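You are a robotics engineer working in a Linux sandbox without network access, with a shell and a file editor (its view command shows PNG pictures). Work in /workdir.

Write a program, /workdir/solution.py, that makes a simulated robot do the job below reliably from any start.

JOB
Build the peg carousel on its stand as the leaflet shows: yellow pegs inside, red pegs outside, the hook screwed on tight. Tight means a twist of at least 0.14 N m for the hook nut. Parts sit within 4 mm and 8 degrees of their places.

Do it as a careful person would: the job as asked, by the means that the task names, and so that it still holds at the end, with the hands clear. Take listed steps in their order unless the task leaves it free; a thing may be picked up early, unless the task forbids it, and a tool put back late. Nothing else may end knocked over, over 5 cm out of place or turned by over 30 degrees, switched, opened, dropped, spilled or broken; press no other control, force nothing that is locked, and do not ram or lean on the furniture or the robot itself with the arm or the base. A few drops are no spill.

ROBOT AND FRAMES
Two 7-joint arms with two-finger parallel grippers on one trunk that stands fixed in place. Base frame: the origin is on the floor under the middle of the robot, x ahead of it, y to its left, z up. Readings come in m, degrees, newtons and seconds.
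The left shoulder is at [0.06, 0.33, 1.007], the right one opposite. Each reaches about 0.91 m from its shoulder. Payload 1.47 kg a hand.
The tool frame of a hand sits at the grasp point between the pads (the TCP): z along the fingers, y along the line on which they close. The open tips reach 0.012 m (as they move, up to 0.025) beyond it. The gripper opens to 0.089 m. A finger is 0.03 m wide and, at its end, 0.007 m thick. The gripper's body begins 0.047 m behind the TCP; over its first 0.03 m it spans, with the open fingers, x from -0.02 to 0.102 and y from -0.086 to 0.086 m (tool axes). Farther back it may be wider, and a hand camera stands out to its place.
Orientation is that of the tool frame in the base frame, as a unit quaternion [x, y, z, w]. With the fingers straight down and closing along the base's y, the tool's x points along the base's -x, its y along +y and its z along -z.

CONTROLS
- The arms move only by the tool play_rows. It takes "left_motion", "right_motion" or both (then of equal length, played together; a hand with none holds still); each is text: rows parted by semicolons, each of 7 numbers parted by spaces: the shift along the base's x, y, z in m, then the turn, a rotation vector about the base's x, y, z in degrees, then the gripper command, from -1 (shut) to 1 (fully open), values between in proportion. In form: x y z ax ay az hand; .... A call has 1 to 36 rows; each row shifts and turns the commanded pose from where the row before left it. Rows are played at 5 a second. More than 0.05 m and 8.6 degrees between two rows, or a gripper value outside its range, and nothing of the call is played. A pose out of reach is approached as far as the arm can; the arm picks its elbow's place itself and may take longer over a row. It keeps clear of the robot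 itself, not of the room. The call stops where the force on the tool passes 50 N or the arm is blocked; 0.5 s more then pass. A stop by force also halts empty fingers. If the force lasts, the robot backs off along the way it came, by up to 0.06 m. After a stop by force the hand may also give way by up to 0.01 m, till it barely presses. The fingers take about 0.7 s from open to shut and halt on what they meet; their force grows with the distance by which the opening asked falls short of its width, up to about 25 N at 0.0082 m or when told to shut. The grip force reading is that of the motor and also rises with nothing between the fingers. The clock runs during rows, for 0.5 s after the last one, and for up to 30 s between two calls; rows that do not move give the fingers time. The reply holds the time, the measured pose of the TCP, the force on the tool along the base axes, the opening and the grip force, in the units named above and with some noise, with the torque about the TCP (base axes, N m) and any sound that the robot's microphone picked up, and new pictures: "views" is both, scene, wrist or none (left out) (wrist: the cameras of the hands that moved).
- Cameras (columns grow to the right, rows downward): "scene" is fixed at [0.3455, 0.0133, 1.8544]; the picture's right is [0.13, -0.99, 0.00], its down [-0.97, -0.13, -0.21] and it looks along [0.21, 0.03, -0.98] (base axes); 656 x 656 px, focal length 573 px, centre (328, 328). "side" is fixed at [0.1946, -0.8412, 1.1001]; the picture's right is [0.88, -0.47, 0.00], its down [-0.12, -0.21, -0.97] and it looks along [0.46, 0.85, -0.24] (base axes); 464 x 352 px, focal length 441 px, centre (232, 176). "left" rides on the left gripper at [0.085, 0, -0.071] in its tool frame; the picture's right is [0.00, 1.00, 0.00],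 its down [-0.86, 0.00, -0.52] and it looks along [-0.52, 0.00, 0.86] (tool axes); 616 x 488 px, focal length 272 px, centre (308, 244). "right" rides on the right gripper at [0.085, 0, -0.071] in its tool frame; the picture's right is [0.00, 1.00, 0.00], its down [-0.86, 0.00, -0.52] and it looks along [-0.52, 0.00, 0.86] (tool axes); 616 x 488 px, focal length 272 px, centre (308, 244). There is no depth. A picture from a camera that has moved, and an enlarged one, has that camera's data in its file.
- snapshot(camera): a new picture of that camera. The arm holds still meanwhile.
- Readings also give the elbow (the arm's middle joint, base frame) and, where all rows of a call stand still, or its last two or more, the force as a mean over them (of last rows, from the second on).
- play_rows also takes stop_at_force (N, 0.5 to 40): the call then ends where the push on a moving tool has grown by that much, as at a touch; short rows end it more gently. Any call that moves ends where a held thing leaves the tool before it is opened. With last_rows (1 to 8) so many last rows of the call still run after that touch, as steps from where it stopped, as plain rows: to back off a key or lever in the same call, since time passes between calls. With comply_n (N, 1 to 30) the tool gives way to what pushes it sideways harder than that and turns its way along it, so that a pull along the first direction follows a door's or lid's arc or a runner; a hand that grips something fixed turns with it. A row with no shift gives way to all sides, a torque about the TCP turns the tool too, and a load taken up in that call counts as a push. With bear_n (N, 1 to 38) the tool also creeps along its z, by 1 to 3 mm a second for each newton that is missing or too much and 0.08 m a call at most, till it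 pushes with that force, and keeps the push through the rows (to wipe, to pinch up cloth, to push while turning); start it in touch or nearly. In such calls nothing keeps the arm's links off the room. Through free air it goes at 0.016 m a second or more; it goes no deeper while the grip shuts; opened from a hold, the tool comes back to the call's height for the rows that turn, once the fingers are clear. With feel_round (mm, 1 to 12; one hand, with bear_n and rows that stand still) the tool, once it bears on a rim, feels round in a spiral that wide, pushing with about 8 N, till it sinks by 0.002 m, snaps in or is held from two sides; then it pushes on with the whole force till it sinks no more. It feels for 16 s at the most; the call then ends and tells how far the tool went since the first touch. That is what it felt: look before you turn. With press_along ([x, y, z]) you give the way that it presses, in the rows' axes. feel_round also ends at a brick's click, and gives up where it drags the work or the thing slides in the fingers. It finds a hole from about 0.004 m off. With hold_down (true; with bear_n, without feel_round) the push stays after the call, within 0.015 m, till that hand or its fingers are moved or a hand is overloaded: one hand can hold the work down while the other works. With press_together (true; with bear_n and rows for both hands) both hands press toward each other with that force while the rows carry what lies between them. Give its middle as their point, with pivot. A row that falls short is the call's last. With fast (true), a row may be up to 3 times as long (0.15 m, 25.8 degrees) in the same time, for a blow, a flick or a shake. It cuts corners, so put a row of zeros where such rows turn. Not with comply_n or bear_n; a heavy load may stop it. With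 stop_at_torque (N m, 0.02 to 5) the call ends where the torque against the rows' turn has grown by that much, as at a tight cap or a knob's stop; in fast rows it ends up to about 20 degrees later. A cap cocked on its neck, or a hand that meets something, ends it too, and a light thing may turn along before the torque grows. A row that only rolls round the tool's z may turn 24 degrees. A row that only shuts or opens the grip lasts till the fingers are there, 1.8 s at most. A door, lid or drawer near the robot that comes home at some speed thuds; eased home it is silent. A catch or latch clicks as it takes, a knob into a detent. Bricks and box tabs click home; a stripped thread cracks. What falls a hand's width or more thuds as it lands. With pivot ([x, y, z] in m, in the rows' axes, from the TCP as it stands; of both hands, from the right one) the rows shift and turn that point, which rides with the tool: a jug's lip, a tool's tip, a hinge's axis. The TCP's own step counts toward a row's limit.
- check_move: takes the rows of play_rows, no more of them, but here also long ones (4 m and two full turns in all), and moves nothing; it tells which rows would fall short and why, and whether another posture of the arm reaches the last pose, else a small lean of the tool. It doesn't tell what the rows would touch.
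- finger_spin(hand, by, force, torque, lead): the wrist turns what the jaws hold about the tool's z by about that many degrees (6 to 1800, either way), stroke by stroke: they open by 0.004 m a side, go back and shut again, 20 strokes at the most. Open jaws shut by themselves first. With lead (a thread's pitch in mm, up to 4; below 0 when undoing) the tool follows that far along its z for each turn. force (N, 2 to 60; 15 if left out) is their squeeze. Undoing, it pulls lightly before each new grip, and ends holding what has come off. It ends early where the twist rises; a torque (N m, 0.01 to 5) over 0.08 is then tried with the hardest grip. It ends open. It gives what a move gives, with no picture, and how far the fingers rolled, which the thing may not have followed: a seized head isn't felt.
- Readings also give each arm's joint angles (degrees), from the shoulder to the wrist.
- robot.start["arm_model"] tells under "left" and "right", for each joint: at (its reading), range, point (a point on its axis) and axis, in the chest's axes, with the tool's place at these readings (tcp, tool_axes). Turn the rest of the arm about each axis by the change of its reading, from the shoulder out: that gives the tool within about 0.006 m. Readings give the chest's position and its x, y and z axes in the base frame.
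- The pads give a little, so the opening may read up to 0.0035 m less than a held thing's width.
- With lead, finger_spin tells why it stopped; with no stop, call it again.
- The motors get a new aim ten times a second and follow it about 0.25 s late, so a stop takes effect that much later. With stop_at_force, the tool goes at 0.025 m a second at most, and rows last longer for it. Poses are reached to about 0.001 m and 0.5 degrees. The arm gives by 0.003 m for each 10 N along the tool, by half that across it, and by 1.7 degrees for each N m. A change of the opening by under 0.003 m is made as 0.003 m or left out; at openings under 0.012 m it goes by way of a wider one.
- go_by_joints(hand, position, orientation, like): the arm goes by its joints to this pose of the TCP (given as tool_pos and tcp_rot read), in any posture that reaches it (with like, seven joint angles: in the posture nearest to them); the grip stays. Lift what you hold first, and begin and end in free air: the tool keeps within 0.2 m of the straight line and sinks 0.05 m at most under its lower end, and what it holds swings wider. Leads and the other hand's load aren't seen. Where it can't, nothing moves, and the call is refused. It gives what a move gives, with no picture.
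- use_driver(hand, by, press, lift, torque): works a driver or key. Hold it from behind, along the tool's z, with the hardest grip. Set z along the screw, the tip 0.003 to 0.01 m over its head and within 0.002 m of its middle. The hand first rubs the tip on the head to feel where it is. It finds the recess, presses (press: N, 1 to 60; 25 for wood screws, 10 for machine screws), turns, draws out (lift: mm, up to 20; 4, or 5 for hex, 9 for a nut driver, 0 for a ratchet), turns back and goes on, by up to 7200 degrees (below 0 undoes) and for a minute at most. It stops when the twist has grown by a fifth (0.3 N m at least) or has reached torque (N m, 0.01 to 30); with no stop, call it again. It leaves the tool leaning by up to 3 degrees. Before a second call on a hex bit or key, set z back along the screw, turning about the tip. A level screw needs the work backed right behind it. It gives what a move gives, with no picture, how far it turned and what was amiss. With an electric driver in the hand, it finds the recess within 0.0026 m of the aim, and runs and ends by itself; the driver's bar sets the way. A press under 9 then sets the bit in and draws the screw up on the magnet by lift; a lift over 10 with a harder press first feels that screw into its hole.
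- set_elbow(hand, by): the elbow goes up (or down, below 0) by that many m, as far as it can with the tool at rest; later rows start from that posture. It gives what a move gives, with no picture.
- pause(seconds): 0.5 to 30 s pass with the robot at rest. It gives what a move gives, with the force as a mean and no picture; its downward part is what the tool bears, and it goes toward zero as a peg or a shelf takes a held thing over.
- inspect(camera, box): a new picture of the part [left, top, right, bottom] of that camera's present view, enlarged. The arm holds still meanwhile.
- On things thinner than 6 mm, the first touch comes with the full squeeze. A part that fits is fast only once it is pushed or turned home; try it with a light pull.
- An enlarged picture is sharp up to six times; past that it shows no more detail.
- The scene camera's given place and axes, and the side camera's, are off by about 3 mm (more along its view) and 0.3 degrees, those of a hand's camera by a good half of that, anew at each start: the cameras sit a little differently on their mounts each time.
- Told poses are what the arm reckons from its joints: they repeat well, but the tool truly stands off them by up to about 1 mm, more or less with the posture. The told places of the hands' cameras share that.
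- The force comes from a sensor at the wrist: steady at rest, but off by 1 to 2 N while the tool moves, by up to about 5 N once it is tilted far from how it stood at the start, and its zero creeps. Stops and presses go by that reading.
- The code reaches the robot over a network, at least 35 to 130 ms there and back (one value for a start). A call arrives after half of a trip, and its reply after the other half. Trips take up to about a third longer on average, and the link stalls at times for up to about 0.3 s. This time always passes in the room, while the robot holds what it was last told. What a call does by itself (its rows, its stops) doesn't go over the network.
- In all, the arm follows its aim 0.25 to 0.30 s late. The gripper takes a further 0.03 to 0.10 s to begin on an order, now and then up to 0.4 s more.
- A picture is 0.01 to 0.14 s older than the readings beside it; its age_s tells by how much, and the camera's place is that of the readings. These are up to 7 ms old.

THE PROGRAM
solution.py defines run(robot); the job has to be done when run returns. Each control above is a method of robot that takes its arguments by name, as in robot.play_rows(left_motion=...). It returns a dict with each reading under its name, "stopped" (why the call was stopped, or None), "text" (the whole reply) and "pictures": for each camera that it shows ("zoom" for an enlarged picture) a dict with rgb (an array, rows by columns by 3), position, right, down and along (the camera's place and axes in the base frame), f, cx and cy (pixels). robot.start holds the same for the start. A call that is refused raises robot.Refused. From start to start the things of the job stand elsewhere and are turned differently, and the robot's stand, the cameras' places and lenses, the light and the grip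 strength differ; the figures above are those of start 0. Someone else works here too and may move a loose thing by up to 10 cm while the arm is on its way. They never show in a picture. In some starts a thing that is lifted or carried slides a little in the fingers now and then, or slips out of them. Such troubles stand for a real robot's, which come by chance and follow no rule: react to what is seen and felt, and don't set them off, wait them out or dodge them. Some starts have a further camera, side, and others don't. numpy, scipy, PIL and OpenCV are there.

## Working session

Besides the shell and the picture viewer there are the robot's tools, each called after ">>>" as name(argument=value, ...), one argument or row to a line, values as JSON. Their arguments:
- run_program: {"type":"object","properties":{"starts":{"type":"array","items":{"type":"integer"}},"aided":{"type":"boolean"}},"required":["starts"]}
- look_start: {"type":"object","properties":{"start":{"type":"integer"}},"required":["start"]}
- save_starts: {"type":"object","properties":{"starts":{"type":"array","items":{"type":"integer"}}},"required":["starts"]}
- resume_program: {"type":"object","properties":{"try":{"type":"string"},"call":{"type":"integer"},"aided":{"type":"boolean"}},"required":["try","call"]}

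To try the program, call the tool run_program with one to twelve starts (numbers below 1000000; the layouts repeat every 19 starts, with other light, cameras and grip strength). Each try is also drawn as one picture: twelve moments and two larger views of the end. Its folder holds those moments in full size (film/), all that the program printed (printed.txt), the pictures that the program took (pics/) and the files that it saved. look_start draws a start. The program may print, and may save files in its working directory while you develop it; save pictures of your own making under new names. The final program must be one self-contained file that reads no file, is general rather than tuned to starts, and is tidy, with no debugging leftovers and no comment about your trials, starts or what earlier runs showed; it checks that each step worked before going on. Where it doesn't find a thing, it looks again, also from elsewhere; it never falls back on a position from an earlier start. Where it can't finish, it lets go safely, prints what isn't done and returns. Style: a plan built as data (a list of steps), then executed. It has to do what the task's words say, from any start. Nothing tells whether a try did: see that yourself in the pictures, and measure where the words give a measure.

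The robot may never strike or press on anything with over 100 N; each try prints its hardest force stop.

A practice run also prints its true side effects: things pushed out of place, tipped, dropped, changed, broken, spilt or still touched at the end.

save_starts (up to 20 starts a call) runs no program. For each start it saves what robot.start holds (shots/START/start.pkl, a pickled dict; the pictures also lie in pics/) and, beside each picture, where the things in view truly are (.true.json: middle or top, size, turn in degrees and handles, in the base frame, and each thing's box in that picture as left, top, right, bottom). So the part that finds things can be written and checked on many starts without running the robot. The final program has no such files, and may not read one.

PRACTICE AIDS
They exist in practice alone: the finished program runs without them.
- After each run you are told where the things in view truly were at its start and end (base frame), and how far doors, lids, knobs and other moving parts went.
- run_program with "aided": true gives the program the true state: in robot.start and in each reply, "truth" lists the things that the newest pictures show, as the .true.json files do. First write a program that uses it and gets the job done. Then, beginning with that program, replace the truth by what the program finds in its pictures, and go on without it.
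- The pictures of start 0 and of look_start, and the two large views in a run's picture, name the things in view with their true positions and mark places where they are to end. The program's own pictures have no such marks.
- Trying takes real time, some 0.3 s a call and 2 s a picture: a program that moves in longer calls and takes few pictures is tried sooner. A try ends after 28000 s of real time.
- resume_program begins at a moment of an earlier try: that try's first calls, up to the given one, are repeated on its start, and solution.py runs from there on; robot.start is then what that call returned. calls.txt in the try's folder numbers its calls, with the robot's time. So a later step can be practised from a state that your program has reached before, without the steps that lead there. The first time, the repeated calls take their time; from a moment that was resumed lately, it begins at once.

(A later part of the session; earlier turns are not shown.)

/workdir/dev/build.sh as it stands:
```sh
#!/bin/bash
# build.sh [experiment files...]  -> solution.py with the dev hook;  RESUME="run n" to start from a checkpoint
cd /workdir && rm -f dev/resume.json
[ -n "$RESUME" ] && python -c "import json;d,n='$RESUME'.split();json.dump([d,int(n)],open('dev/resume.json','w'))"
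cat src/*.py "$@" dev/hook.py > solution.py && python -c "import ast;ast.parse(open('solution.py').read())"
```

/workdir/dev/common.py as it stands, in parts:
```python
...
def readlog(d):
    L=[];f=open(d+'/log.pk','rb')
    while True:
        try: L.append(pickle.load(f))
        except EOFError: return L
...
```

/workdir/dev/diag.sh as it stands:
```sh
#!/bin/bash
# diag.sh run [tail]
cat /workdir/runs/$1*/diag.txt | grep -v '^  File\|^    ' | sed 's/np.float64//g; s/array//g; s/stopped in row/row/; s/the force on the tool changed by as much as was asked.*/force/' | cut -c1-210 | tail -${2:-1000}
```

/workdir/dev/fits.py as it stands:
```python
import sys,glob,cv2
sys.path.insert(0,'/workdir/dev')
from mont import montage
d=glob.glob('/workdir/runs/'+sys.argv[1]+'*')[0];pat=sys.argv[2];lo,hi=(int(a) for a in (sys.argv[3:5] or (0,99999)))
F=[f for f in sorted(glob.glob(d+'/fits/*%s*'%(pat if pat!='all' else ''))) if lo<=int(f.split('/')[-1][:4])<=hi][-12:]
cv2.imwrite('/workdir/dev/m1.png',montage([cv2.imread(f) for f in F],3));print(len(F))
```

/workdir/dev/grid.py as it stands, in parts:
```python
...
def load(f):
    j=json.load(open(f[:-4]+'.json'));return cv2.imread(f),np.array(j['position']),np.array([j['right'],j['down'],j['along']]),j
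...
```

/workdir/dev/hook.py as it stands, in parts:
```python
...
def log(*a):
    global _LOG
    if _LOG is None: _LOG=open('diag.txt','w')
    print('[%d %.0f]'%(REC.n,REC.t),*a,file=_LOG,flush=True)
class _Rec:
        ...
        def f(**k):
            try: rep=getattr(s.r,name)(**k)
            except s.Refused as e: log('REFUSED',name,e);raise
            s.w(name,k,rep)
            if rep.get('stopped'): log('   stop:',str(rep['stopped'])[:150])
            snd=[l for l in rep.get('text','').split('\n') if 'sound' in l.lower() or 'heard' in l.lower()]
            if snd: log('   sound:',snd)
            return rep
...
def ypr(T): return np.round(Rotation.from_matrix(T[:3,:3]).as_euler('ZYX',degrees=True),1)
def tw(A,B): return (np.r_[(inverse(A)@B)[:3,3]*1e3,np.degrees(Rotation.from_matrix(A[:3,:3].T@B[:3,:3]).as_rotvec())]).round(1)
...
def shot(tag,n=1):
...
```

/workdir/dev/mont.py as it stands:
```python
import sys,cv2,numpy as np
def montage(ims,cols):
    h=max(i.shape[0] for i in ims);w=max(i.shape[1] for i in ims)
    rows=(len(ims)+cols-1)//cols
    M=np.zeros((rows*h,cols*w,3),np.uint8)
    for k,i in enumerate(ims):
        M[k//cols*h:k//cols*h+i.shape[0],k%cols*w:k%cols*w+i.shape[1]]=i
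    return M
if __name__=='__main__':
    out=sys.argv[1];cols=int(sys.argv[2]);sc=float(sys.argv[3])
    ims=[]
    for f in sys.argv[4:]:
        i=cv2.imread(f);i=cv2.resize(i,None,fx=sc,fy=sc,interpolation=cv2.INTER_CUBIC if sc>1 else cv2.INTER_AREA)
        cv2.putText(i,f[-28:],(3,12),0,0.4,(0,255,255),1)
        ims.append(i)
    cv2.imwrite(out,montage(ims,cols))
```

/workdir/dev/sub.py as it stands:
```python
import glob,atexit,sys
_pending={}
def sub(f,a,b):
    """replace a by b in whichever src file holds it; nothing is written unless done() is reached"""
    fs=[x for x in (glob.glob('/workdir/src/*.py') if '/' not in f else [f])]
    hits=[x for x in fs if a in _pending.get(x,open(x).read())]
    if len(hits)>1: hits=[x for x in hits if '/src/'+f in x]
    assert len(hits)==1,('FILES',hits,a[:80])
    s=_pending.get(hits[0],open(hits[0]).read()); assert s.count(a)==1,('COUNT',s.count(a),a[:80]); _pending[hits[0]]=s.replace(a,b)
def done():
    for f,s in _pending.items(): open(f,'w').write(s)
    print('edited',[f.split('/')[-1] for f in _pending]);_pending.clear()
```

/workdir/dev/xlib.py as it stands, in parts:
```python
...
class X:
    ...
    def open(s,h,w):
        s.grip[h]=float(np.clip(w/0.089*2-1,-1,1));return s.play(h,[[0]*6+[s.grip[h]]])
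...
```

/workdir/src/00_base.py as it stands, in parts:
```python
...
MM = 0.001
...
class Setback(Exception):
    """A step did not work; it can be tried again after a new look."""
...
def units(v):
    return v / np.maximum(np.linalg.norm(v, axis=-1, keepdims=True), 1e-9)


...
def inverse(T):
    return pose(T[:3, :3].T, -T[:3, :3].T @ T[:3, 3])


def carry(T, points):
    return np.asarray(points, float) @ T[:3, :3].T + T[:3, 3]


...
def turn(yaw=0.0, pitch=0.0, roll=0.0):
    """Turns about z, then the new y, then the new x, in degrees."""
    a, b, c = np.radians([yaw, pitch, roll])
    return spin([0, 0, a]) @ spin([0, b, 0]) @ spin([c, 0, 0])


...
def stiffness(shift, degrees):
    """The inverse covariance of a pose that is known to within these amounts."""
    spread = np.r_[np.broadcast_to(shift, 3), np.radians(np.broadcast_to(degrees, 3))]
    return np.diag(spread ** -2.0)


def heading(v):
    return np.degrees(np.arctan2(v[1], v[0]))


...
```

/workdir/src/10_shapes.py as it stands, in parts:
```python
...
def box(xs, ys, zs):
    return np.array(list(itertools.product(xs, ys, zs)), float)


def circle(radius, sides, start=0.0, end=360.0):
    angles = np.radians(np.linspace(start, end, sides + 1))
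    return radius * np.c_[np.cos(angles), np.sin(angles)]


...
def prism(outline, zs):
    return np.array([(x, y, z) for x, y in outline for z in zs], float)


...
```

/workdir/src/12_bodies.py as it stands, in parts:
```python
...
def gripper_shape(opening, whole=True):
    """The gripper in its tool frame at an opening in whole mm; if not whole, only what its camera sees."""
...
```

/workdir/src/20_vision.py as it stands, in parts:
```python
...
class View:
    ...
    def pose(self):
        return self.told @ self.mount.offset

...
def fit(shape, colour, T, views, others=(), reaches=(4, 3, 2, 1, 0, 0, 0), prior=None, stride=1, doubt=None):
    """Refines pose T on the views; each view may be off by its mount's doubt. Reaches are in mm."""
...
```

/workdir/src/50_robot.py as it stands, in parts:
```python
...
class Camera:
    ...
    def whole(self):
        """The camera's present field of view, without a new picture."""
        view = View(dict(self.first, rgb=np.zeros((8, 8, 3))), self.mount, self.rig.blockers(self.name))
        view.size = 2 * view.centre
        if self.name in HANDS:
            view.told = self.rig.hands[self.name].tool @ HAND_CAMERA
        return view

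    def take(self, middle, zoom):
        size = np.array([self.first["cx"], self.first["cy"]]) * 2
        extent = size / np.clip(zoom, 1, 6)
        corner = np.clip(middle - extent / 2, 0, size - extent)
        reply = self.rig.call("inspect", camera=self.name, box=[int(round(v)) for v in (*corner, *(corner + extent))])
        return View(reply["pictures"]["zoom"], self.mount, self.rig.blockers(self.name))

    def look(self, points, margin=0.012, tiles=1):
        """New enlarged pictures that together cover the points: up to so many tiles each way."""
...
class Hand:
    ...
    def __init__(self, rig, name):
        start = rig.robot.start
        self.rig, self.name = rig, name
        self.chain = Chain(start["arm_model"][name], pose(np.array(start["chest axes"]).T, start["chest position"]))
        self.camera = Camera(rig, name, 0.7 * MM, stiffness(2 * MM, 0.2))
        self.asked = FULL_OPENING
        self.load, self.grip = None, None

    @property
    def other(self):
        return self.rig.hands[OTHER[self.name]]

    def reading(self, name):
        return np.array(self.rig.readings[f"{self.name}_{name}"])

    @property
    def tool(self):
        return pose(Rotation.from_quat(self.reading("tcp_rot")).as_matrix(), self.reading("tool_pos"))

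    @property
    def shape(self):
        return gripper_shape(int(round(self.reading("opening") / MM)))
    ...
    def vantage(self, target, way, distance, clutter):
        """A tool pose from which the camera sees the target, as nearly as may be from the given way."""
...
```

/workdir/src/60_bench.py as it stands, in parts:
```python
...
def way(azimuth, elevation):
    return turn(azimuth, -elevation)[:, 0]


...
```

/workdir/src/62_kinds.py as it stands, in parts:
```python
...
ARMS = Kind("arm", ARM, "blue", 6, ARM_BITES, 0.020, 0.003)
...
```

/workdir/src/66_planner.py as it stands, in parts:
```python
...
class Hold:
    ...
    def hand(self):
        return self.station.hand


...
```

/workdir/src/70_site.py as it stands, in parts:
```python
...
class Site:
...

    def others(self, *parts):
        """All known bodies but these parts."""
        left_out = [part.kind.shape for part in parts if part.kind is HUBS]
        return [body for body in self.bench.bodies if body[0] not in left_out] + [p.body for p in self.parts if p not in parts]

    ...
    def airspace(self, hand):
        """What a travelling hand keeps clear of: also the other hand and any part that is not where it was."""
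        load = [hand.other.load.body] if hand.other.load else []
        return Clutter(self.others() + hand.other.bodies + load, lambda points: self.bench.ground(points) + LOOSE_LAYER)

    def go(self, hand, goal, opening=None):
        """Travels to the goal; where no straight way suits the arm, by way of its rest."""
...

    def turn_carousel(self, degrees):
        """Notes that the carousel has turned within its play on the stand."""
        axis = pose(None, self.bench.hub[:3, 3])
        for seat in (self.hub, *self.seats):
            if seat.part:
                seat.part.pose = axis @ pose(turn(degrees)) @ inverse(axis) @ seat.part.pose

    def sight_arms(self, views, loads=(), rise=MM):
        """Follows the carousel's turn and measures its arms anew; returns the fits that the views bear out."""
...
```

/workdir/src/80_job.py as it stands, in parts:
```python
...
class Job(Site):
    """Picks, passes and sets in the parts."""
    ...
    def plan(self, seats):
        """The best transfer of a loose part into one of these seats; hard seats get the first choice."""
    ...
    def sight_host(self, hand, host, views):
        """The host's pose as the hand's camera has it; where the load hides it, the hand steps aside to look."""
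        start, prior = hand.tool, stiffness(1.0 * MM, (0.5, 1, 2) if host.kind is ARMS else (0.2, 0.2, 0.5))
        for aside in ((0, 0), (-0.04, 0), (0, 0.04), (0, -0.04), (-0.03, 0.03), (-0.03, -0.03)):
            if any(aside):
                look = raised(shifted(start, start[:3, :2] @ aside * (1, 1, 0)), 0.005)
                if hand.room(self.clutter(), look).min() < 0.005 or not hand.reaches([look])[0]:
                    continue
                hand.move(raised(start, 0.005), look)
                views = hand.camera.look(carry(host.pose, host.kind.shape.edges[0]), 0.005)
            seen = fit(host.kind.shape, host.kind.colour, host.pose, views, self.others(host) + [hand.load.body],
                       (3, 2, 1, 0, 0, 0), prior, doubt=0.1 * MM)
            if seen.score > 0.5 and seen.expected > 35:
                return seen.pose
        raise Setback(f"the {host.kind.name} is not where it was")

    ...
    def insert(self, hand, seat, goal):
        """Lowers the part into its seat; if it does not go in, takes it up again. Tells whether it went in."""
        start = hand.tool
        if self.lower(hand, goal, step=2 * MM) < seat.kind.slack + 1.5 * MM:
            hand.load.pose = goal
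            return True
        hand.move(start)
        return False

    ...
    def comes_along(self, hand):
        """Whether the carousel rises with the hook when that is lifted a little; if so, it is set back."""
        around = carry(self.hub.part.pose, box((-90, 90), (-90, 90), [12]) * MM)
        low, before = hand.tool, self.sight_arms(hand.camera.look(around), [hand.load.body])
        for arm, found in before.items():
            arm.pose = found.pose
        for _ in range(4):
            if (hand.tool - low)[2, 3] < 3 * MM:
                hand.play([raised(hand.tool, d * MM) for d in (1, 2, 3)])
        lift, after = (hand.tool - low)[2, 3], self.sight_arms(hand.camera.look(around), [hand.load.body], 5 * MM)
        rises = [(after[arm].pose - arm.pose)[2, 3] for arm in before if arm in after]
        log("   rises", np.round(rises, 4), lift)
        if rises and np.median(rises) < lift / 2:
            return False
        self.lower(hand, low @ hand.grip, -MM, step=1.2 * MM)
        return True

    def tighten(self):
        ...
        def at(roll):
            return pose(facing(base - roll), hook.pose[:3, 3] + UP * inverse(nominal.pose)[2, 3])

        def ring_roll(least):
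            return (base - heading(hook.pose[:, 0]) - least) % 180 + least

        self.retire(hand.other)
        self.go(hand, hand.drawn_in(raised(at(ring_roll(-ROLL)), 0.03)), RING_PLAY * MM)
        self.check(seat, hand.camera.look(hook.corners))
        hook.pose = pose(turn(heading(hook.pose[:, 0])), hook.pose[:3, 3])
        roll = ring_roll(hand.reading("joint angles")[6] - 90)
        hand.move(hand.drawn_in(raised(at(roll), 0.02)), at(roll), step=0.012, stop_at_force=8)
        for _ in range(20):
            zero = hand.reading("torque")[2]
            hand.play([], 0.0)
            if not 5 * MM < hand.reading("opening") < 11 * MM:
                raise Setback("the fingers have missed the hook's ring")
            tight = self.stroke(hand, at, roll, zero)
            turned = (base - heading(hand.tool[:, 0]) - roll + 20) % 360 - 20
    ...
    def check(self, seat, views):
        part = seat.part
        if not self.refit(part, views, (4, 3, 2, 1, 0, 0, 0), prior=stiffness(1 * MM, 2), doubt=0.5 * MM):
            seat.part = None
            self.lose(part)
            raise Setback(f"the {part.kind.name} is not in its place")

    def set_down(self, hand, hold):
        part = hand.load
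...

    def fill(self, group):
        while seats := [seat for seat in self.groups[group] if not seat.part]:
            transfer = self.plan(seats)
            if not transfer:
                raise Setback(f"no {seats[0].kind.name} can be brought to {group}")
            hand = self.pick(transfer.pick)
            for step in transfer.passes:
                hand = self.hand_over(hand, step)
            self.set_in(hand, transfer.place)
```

View /workdir/start0/pics/000_scene.png

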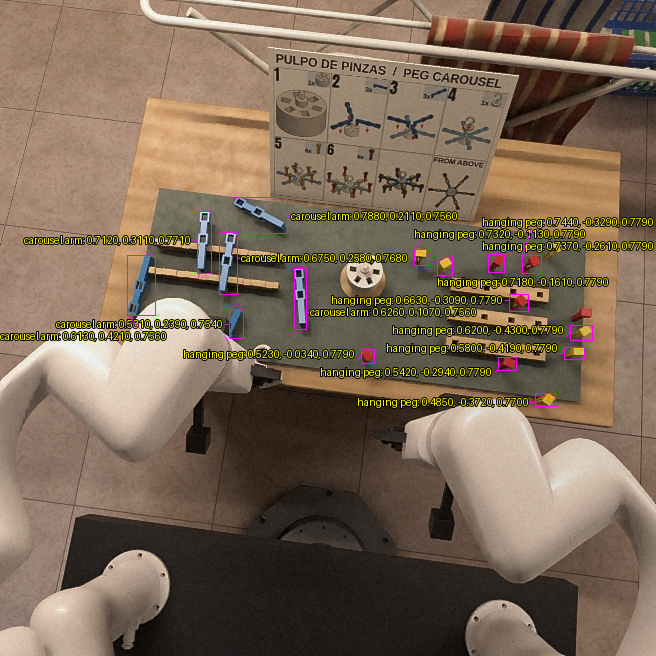

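```bash
cd /workdir && mkdir -p bak && cp -r src bak/src_023 && cat > /tmp/e.py <<'EOF'
exec(open('dev/sub.py').read())
sub('70','''    def turn_carousel(self, degrees):
        """Notes that the carousel has turned within its play on the stand."""
        axis = pose(None, self.bench.hub[:3, 3])
        for seat in (self.hub, *self.seats):
            if seat.part:
                seat.part.pose = axis @ pose(turn(degrees)) @ inverse(axis) @ seat.part.pose
''','''    def about_hub(self, degrees):
        axis = pose(None, self.bench.hub[:3, 3])
        return axis @ pose(turn(degrees)) @ inverse(axis)

    def turn_carousel(self, degrees):
        """Notes that the carousel has turned within its play on the stand."""
        for seat in (self.hub, *self.seats):
            if seat.part:
                seat.part.pose = self.about_hub(degrees) @ seat.part.pose

    def sight(self, host, views, loads):
        """The fit of the hub or of one of its arms, if the views bear it out; follows the carousel's turn."""
        prior, fits = stiffness(1.0 * MM, (0.5, 1, 2) if host.kind is ARMS else (0.2, 0.2, 2)), []
        for yaw in (0, 2.5, -2.5, 5, -5):
            fits.append(fit(host.kind.shape, host.kind.colour, self.about_hub(yaw) @ host.pose, views,
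                            self.others(host) + loads, (3, 2, 1, 0, 0, 0), prior, doubt=0.1 * MM))
            if fits[-1].score > 0.75 or fits[-1].expected < 35:
                break
        best = max(fits, key=lambda f: f.score)
        log("   host", [round(f.score, 2) for f in fits], best.expected, tw(host.pose, best.pose))
        if best.score < 0.5 or best.expected < 35:
            return None
        self.turn_carousel(heading(best.pose[:3, 0] @ host.pose[:3, :3]))
        return best
''')
sub('80','''        start, prior = hand.tool, stiffness(1.0 * MM, (0.5, 1, 2) if host.kind is ARMS else (0.2, 0.2, 0.5))
''','''        start = hand.tool
''')
sub('80','''            seen = fit(host.kind.shape, host.kind.colour, host.pose, views, self.others(host) + [hand.load.body],
                       (3, 2, 1, 0, 0, 0), prior, doubt=0.1 * MM)
            if seen.score > 0.5 and seen.expected > 35:
                return seen.pose
''','''            if seen := self.sight(host, views, [hand.load.body]):
                return seen.pose
''')
sub('80','''        self.check(seat, hand.camera.look(hook.corners))
        log("   hook", tw(seat.pose, hook.pose))
''','''        views = hand.camera.look(self.spokes)
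        for arm, found in self.sight_arms(views).items():
            arm.pose = found.pose
        self.check(seat, hand.camera.look(hook.corners))
        log("   hook", tw(seat.pose, hook.pose))
''')
sub('80','''        around = carry(self.hub.part.pose, box((-90, 90), (-90, 90), [12]) * MM)
        low, before = hand.tool, self.sight_arms(hand.camera.look(around), [hand.load.body])
''','''        around = self.spokes
        low, before = hand.tool, self.sight_arms(hand.camera.look(around), [hand.load.body])
''')
sub('70','''    def others(self, *parts):''','''    @property
    def spokes(self):
        """Points that span the carousel's arms."""
        return carry(self.bench.hub, prism(circle(130, 12), [12]) * MM)

    def others(self, *parts):''')
sub('80','''            transfer = self.plan(seats)
            if not transfer:''','''            transfer = self.plan(self.balancing(group)) or self.plan(seats)
            if not transfer:''')
sub('80','''    def fill(self, group):''','''    def balancing(self, group):
        """The group's free seats whose filling leaves the carousel lopsided by one part at the most."""
        ways = {seat: units((seat.pose - self.bench.hub)[:2, 3]) for seat in self.groups[group]}
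        weight = sum(way for seat, way in ways.items() if seat.part)
        tilts = {seat: np.linalg.norm(weight + way) for seat, way in ways.items() if not seat.part}
        return [seat for seat, tilt in tilts.items() if tilt < max(1.2, min(tilts.values()) + 0.1)]

    def fill(self, group):''')
sub('80','''            raise Setback(f"the {part.kind.name} is not in its place")
''','''            raise Setback(f"the {part.kind.name} is not in its place")
        log("   seated", tw(seat.pose, part.pose))
''')
done()
EOF
python /tmp/e.py && cat > dev/x11.py <<'EOF'
def run(robot):
    j=Job(robot);hand=j.rig.hands['right']
    for arm,found in j.sight_arms(hand.camera.look(j.spokes)).items():
        log(tw(arm.pose,found.pose),ypr(found.pose));arm.pose=found.pose
    shot('arms',4)
    j.fill('the inner holes')
    j.fill('the outer holes')
EOF
RESUME="023_start0 282" dev/build.sh dev/x11.py && echo ok
```

```text
edited ['70_site.py', '80_job.py']
ok
```

>>> resume_program(
  try="023_start0",
  call=282,
)

```text
start 0: the program crashed; ended at 621 s after 22 calls; force stops 0; side effects: carousel yellow1 is still touched; picture: runs/024_start0/film.png
truly, at the start (base frame, m): carousel arm middle [0.788, 0.211, 0.756], turned 65.0 degrees; hanging peg middle [0.485, -0.372, 0.77], turned -31.0 degrees; hanging peg middle [0.663, -0.309, 0.779], turned 42.0 degrees; carousel arm middle [0.531, 0.239, 0.754], turned 161.0 degrees; hanging peg middle [0.718, -0.161, 0.779], turned -52.0 degrees; hanging peg middle [0.737, -0.261, 0.779], turned 159.0 degrees; carousel arm middle [0.712, 0.311, 0.771], turned 6.0 degrees; hanging peg middle [0.62, -0.43, 0.779], turned -54.0 degrees; hanging peg middle [0.523, -0.034, 0.779], turned 48.0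 degrees; carousel arm middle [0.675, 0.258, 0.768], turned 0.0 degrees; hanging peg middle [0.58, -0.419, 0.779], turned -84.0 degrees; hanging peg middle [0.542, -0.294, 0.779], turned 74.0 degrees; carousel arm middle [0.613, 0.421, 0.756], turned 172.0 degrees; hanging peg middle [0.732, -0.113, 0.779], turned 92.0 degrees; hanging peg middle [0.744, -0.329, 0.779], turned -150.0 degrees; carousel arm middle [0.626, 0.107, 0.756], turned 12.0 degrees
truly, at the end (base frame, m): carousel arm middle [0.613, -0.049, 0.808], turned -149.0 degrees; hanging peg middle [0.485, -0.372, 0.77], turned -31.0 degrees; hanging peg middle [0.663, -0.309, 0.779], turned 42.0 degrees; carousel arm middle [0.613, 0.026, 0.813], turned 150.0 degrees; hanging peg middle [0.743, 0.026, 0.863], turned 29.0 degrees; hanging peg middle [0.737, -0.261, 0.779], turned 159.0 degrees; carousel arm middle [0.679, -0.086, 0.813], turned -88.0 degrees; hanging peg middle [0.62, -0.43, 0.779], turned -54.0 degrees; hanging peg middle [0.523, -0.034, 0.779], turned 48.0 degrees; carousel arm middle [0.674, 0.063, 0.823], turned 93.0 degrees; hanging peg middle [0.58, -0.419, 0.779], turned -84.0 degrees; hanging peg middle [0.542, -0.294, 0.779], turned 74.0 degrees; carousel arm middle [0.74, -0.05, 0.824], turned -32.0 degrees; hanging peg middle [0.732, -0.113, 0.779], turned 92.0 degrees; hanging peg middle [0.744, -0.329, 0.779], turned -150.0 degrees; carousel arm middle [0.741, 0.025, 0.83], turned 29.0 degrees
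real 84 s, cpu 6 s, calls 305
Traceback (most recent call last):
  File "solution.py", line 2151, in run
    try: _run(REC)
         ~~~~^^^^^
  File "solution.py", line 2054, in run
    j.fill('the inner holes')
    ~~~~~~^^^^^^^^^^^^^^^^^^^
  File "solution.py", line 2048, in fill
    self.set_in(hand, transfer.place)
    ~~~~~~~~~~~^^^^^^^^^^^^^^^^^^^^^^
  File "solution.py", line 2103, in g
    try: r=f(s,*a,**k)
           ~^^^^^^^^^^
  File "solution.py", line 1988, in set_in
    raise Setback(f"the {part.kind.name} does not go into its place")
<run_path>.Setback: the yellow peg does not go into its place
```

```bash
cd /workdir && dev/diag.sh 024; python dev/fits.py 024 all 0 9999; ls runs/024_start0/film
```

```text
[284 577]    spokes 0.73490995 -5.000000000000001 [ 0.    -0.     0.009]
[284 577]    arms [(0.15, 227), (0.92, 219), (0.78, 228), (0.97, 228), (0.37, 238), (0.89, 134)]
[284 577] [-0.4  0.7  0.6 -0.1 -1.2  3.2] [85.5  0.9 -0.7]
[284 577] [-0.1  1.6 -0.3  0.3 -1.3  3.3] [145.1   0.4  -0.1]
[284 577] [-0.1  0.8 -0.3 -0.7 -1.2  3.6] [-154.4    0.7   -0.6]
[284 577] [-0.8  0.7  0.1 -0.1 -0.2  4.3] [-34.4   1.2   0.4]
[284 577] plan ('yellow peg', ([ 0.719, -0.161,  0.798]), ([-52.,   0.,   0.]), 'r [0, 0, 6] ax1 f-1 p15 op14 lean15 c0.6', '->', 22, 'r [0, 0, 6] ax1 f-1 p15 op12 lean14 c1.4', []) 3.8s
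[286 584]    refit yellow peg 0.93 62 [ 0.1 -0.9  0.5  0.  -0.2 -0.4]
[289 588]    seized 16.0 [-0.2  0.1  0.2] 24.7
[292 594]    in hand 0.80 [-1.5  0.6  0.1  0.2  0.5  0.5]
[292 594]    host [0.07, 0.04, 0.07, 0.79] 180 [-2.5  0.6  0.4 -0.1 -0.5  5.1]
[293 596]    lined up 0.79 [-2.8  5.4  0.8 -0.1 -0.5  5.1] left [-0.9  0.4 57.  -0.4 -0.  -0.2]
[294 601]    stop: row 24 (right hand): force
[294 601]    lowered, left 15.9 [-0.4 -0.2  1.1] [-0.05  0.01 -0.01]
[296 603]    in hand 0.83 [ 0.   0.1 -0.1  0.1 -0.1  0. ]
[296 603]    host [0.92] 198 [-2.5 -1.2  0.8 -0.4 -1.   0.8]
[297 604]    lined up 0.92 [-2.7 -0.3  1.7 -0.4 -1.   0.8] left [ 0.3  0.6 56.9  0.   0.3 -0.3]
[298 610]    stop: row 24 (right hand): force
[298 610]    lowered, left 15.7 [-1.  -0.3 -0.2] [-0.06  0.03  0.  ]
[300 611]    in hand 0.84 [ 0.2  0.1 -0.9 -0.  -0.5 -0.1]
[300 611]    host [0.45, 0.18, 0.08, 0.03, 0.05] 184 [-0.3 -0.6  0.6 -0.4 -0.7  1.5]
[302 613]    host [0.85] 229 [-2.2 -0.6  0.7 -0.4 -0.8  1.5]
[303 614]    lined up 0.85 [-2.4  0.8  1.5 -0.4 -0.8  1.5] left [ 0.4  0.4 57.1 -0.1  0.  -0. ]
[304 620]    stop: row 24 (right hand): force
[304 620]    lowered, left 15.7 [ 0.1 -0.3  0.5] [-0.05 -0.05  0.  ]
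[305 621] SETBACK in set_in : the yellow peg does not go into its place
[305 621] Traceback (most recent call last):
<run_path>.Setback: the yellow peg does not go into its place

8
00_407s.png
01_429s.png
02_429s.png
03_457s.png
04_482s.png
05_509s.png
06_509s.png
07_536s.png
08_567s.png
09_601s.png
10_601s.png
11_621s.png
```

View /workdir/dev/m1.png

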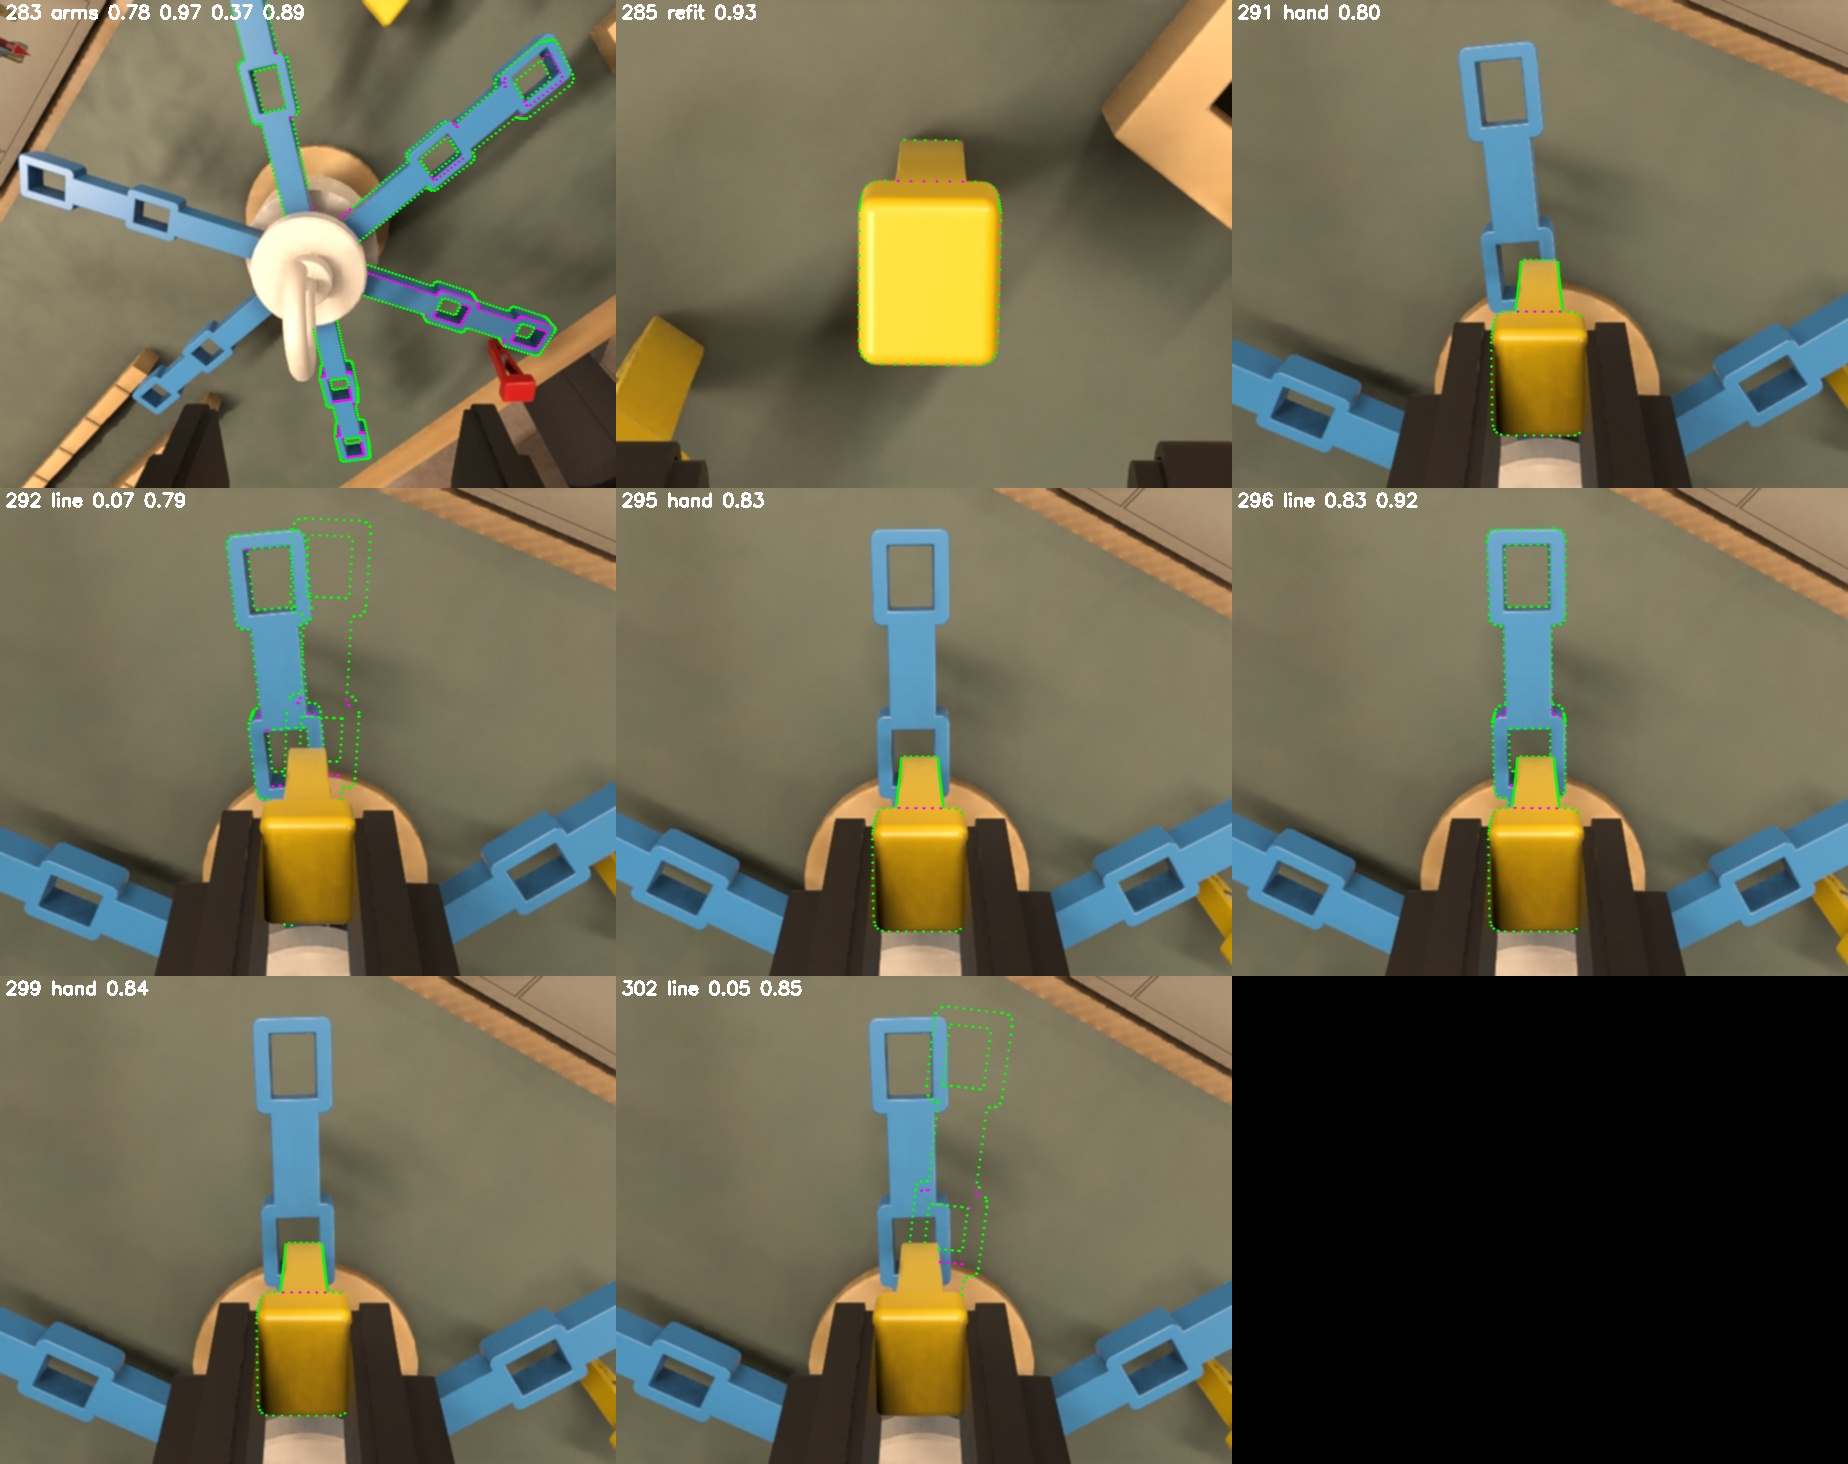

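View /workdir/runs/024_start0/film.png

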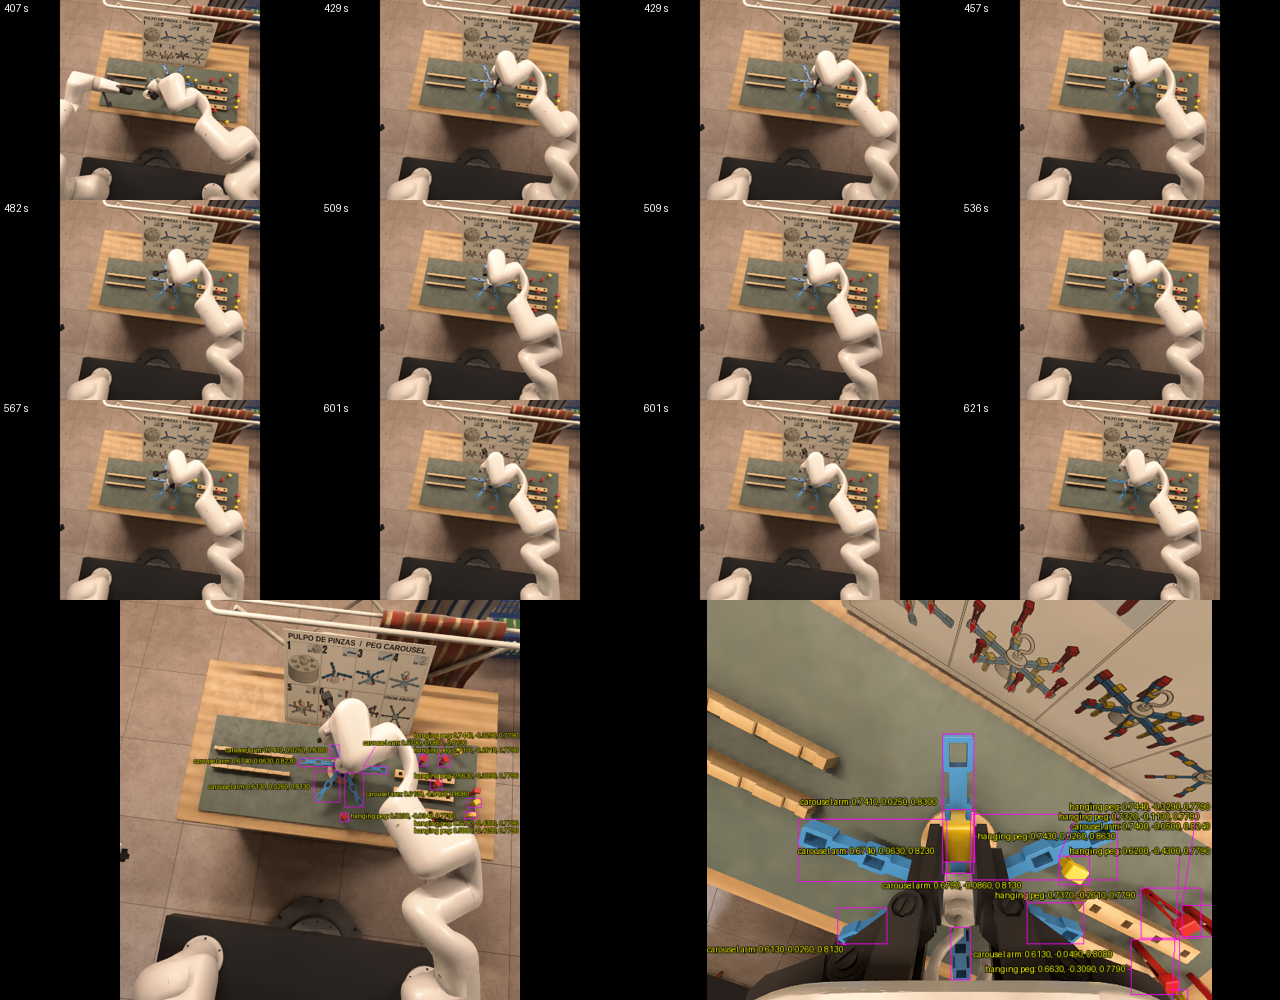

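```bash
cd /workdir && tail -24 runs/024_start0/calls.txt | cut -c1-150; cat > dev/x12.py <<'EOF'
def run(robot):
    j=Job(robot);L=j.rig.hands['left'];R=j.rig.hands['right'];R.asked=0
    R.camera.take(R.camera.whole().centre,1)
    p=R.tool[:3,3]*(.5,.5,0)+j.bench.hub[:3,3]*(.5,.5,0)+(0,0,.86)
    for az,el,d in ((112,18,.30),(150,15,.3)):
        goal=L.vantage(p,way(az,el),d,j.airspace(L));log(goal)
        j.go(L,goal)
        L.camera.look(p+box((-60,60),(-60,60),(-80,90))*MM)
        L.camera.look(R.tool[:3,3]+box((-20,20),(-20,20),(-70,0))*MM)
EOF
RESUME="023_start0 282" dev/build.sh dev/x12.py && echo ok
```

```text
281 577.1 s play_rows
282 577.2 s inspect
283 577.3 s inspect
284 583.5 s play_rows
285 583.6 s inspect
286 585.2 s play_rows
287 586.6 s play_rows
288 587.6 s play_rows
289 589.7 s play_rows
290 594.5 s play_rows
291 594.6 s inspect
292 596.0 s play_rows
293 601.3 s play_rows
294 602.9 s play_rows
295 602.9 s inspect
296 604.2 s play_rows
297 609.6 s play_rows
298 611.0 s play_rows
299 611.1 s inspect
300 612.6 s play_rows
301 612.7 s inspect
302 614.4 s play_rows
303 619.7 s play_rows
304 621.1 s play_rows
ok
```

>>> resume_program(
  try="024_start0",
  call=293,
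)

```text
start 0: the program ran to its end; ended at 608 s after 7 calls; force stops 0; side effects: carousel yellow1 is still touched; picture: runs/025_start0/film.png
truly, at the start (base frame, m): carousel arm middle [0.788, 0.211, 0.756], turned 65.0 degrees; hanging peg middle [0.485, -0.372, 0.77], turned -31.0 degrees; hanging peg middle [0.663, -0.309, 0.779], turned 42.0 degrees; carousel arm middle [0.531, 0.239, 0.754], turned 161.0 degrees; hanging peg middle [0.718, -0.161, 0.779], turned -52.0 degrees; hanging peg middle [0.737, -0.261, 0.779], turned 159.0 degrees; carousel arm middle [0.712, 0.311, 0.771], turned 6.0 degrees; hanging peg middle [0.62, -0.43, 0.779], turned -54.0 degrees; hanging peg middle [0.523, -0.034, 0.779], turned 48.0 degrees; carousel arm middle [0.675, 0.258, 0.768], turned 0.0 degrees; hanging peg middle [0.58, -0.419, 0.779], turned -84.0 degrees; hanging peg middle [0.542, -0.294, 0.779], turned 74.0 degrees; carousel arm middle [0.613, 0.421, 0.756], turned 172.0 degrees; hanging peg middle [0.732, -0.113, 0.779], turned 92.0 degrees; hanging peg middle [0.744, -0.329, 0.779], turned -150.0 degrees; carousel arm middle [0.626, 0.107, 0.756], turned 12.0 degrees
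truly, at the end (base frame, m): carousel arm middle [0.613, -0.043, 0.815], turned -154.0 degrees; hanging peg middle [0.485, -0.372, 0.77], turned -31.0 degrees; hanging peg middle [0.663, -0.309, 0.779], turned 42.0 degrees; carousel arm middle [0.619, 0.032, 0.815], turned 146.0 degrees; hanging peg middle [0.749, 0.025, 0.826], turned 27.0 degrees; hanging peg middle [0.737, -0.261, 0.779], turned 159.0 degrees; carousel arm middle [0.675, -0.084, 0.815], turned -94.0 degrees; hanging peg middle [0.62, -0.43, 0.779], turned -54.0 degrees; hanging peg middle [0.523, -0.034, 0.779], turned 48.0 degrees; carousel arm middle [0.686, 0.064, 0.815], turned 86.0 degrees; hanging peg middle [0.58, -0.419, 0.779], turned -84.0 degrees; hanging peg middle [0.542, -0.294, 0.779], turned 74.0 degrees; carousel arm middle [0.742, -0.051, 0.815], turned -34.0 degrees; hanging peg middle [0.732, -0.113, 0.779], turned 92.0 degrees; hanging peg middle [0.744, -0.329, 0.779], turned -150.0 degrees; carousel arm middle [0.747, 0.024, 0.814], turned 27.0 degrees
real 31 s, cpu 1 s, calls 290
```

```bash
cd /workdir && ls runs/025_start0/pics/*.png | tail -6; python - <<'EOF'
import glob,cv2,sys
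sys.path.insert(0,'dev')
from mont import montage
F=sorted(glob.glob('runs/025_start0/pics/*.png'))[-5:]
cv2.imwrite('dev/m1.png',montage([cv2.imread(f) for f in F],3))
EOF
```

```text
runs/025_start0/pics/340_zoom.png
runs/025_start0/pics/342_zoom.png
runs/025_start0/pics/343_zoom.png
runs/025_start0/pics/346_zoom.png
runs/025_start0/pics/347_zoom.png
```

View /workdir/dev/m1.png

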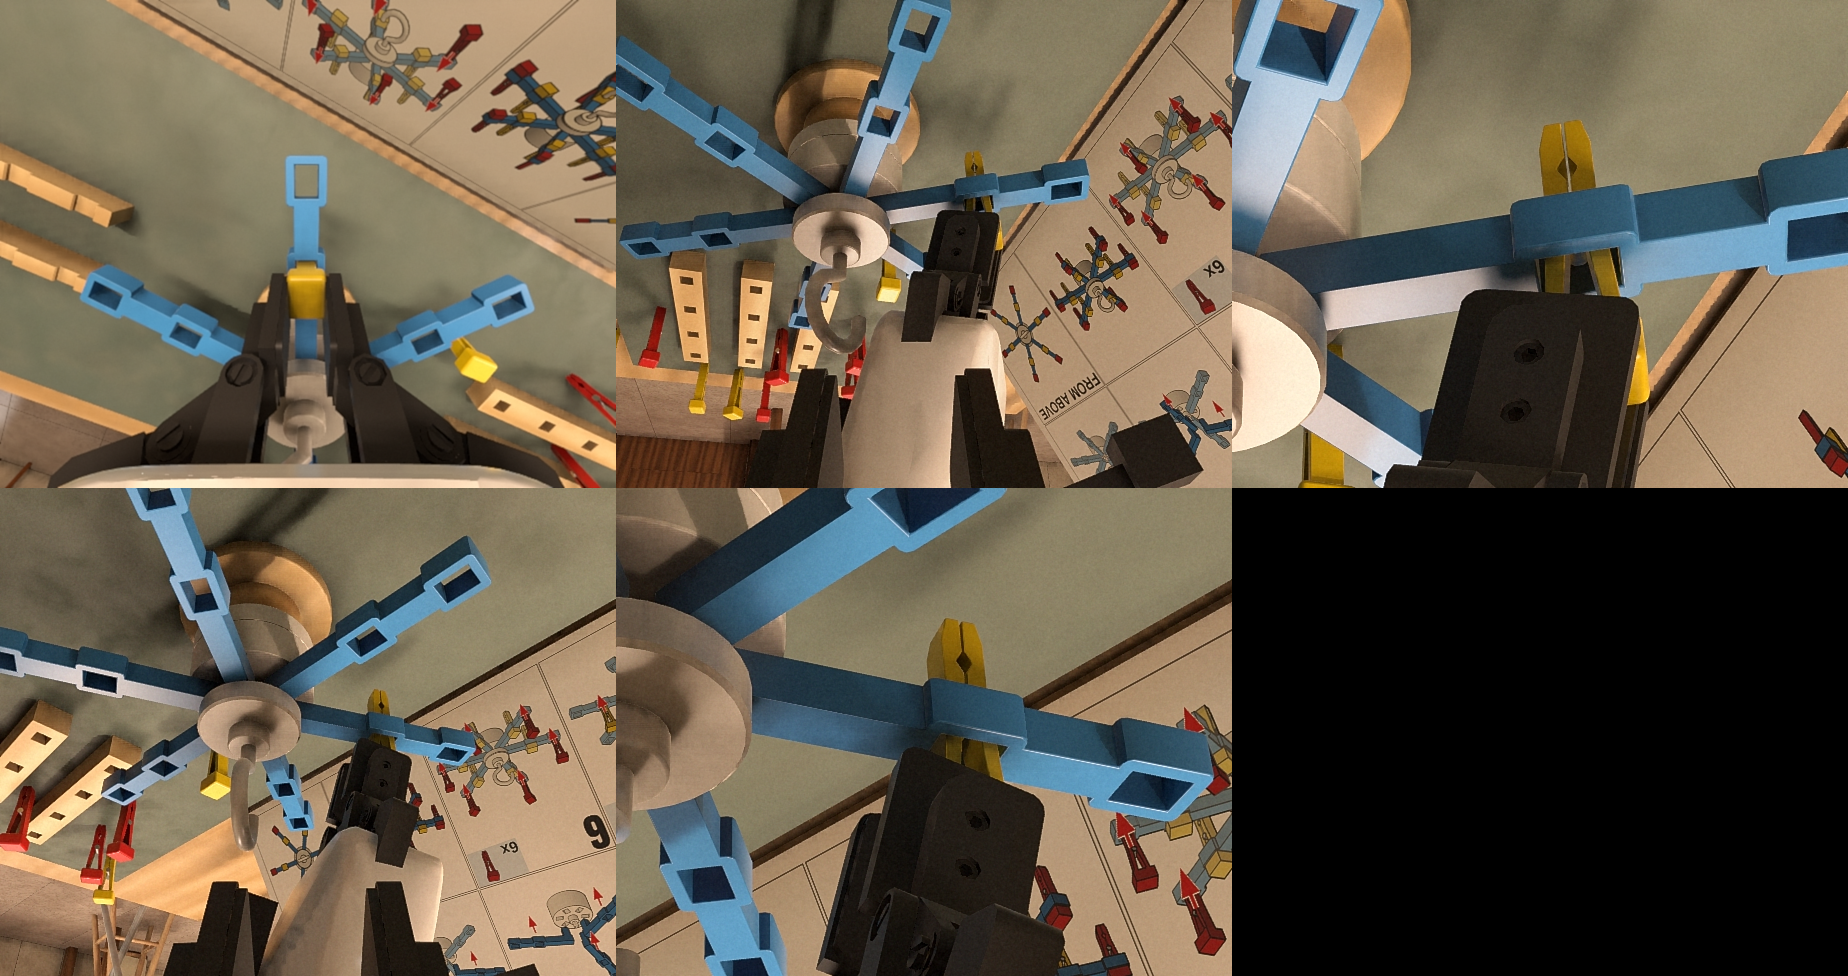

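```bash
cd /workdir && cat > /tmp/t.py <<'EOF'
exec(open('/workdir/dev/common.py').read())
L=readlog('runs/024_start0')
for n,name,k,rep,t in L:
    if n in (288,292,293,294,297,298,303,304):
        T=pose(Rotation.from_quat(rep['right_tcp_rot']).as_matrix(),rep['right_tool_pos'])
        c=carry(T,gripper_shape(16).corners);print(n,T[:3,3],ypr(T),'lowest finger z',c[:,2].min().round(4),rep['right_contact_force'],rep['right_torque'],rep['right_opening'])
        if n in(293,304): print(rep['text'][:900])
im=cv2.imread('runs/025_start0/pics/343_zoom.png')[100:340,270:460];im2=cv2.imread('runs/025_start0/pics/347_zoom.png')[110:350,270:460]
cv2.imwrite('dev/m1.png',cv2.resize(np.hstack([im,im2]),None,fx=4,fy=4,interpolation=cv2.INTER_CUBIC))
EOF
python /tmp/t.py
```

```text
288 [ 0.7106 -0.1523  0.8232] [ -52.43  -14.9  -179.83] lowest finger z 0.7951 [-0.2, 0.1, 0.2] [-0.02, -0.02, -0.01] 0.016
292 [0.7383 0.0192 0.9106] [ 26.83 -13.85 179.65] lowest finger z 0.8826 [0.3, 0.4, 0.0] [-0.06, 0.04, -0.03] 0.016
293 [0.7395 0.0194 0.8695] [  27.1   -13.46 -179.58] lowest finger z 0.8416 [-0.1, 0.2, 1.1] [-0.05, 0.01, -0.01] 0.016
t: 601.3
left_tool_pos: [0.3286, 0.5111, 1.0081]
left_tcp_rot: [1.0, 0.002, 0.001, 0.0]
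left_contact_force: [-0.2, 0.2, -0.3]
left_torque: [-0.04, -0.02, 0.0]
left_opening: 0.0243
left_grasp_force: 0.1
left_joint angles: [-20.8, -30.9, -10.9, 138.1, -5.8, 72.2, -28.2]
left_elbow: [-0.043, 0.302, 1.2851]
right_tool_pos: [0.7395, 0.0194, 0.8695]
right_tcp_rot: [0.965, 0.233, 0.113, -0.031]
right_contact_force: [-0.1, 0.2, 1.1]
right_torque: [-0.05, 0.01, -0.01]
right_opening: 0.016
right_grasp_force: 25.0
right_joint angles: [19.7, 62.1, 18.6, 43.4, -17.9, 62.9, 5.9]
right_elbow: [0.3199, -0.219, 1.1001]
right joints allow a turn about the tool's z of: [180.0, -190.0]
chest position: [0.0001, 0.0, 1.0069]
chest axes: [[1.0, 0.0, 0.0], [0.0, 1.0, 0.0], [0.0, 0.0, 1.0]]
stopped in row 24 (right hand): the force on the tool changed by as much as was asked; the commanded pose now lies on the r
294 [0.7377 0.0186 0.9108] [ 26.88 -14.17 179.45] lowest finger z 0.8828 [0.0, 0.6, 0.0] [-0.08, 0.0, -0.03] 0.016
297 [0.7383 0.0199 0.8698] [ 28.07 -14.51 179.33] lowest finger z 0.8417 [-0.4, -0.2, 0.3] [-0.06, 0.03, 0.0] 0.016
298 [0.7373 0.021  0.9105] [ 27.57 -14.32 179.56] lowest finger z 0.8825 [0.2, 0.9, -0.3] [-0.11, 0.01, -0.04] 0.016
303 [0.7374 0.0225 0.8687] [ 29.37 -14.59 179.5 ] lowest finger z 0.8406 [-0.3, 0.0, 0.4] [-0.05, -0.05, 0.0] 0.016
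304 [0.7344 0.0214 0.9068] [ 29.34 -13.93 179.68] lowest finger z 0.8788 [-3.1, -1.5, -3.0] [-0.15, 0.18, -0.01] 0.016
t: 621.1
left_tool_pos: [0.3287, 0.511, 1.008]
left_tcp_rot: [1.0, 0.002, 0.001, 0.0]
left_contact_force: [-0.2, 0.2, -0.7]
left_torque: [-0.04, -0.03, 0.0]
left_opening: 0.0243
left_grasp_force: 0.1
left_joint angles: [-20.8, -30.9, -10.9, 138.1, -5.8, 72.2, -28.2]
left_elbow: [-0.043, 0.302, 1.2851]
right_tool_pos: [0.7344, 0.0214, 0.9068]
right_tcp_rot: [0.96, 0.251, 0.118, -0.028]
right_contact_force: [-3.1, -1.5, -3.0]
right_torque: [-0.15, 0.18, -0.01]
right_opening: 0.016
right_grasp_force: 25.2
right_joint angles: [20.5, 59.0, 17.7, 42.7, -16.6, 66.0, 3.7]
right_elbow: [0.314, -0.2181, 1.1151]
right joints allow a turn about the tool's z of: [180.0, -180.0]
chest position: [0.0001, 0.0, 1.0069]
chest axes: [[1.0, 0.0, 0.0], [0.0, 1.0, 0.0], [0.0, 0.0, 1.0]]
```

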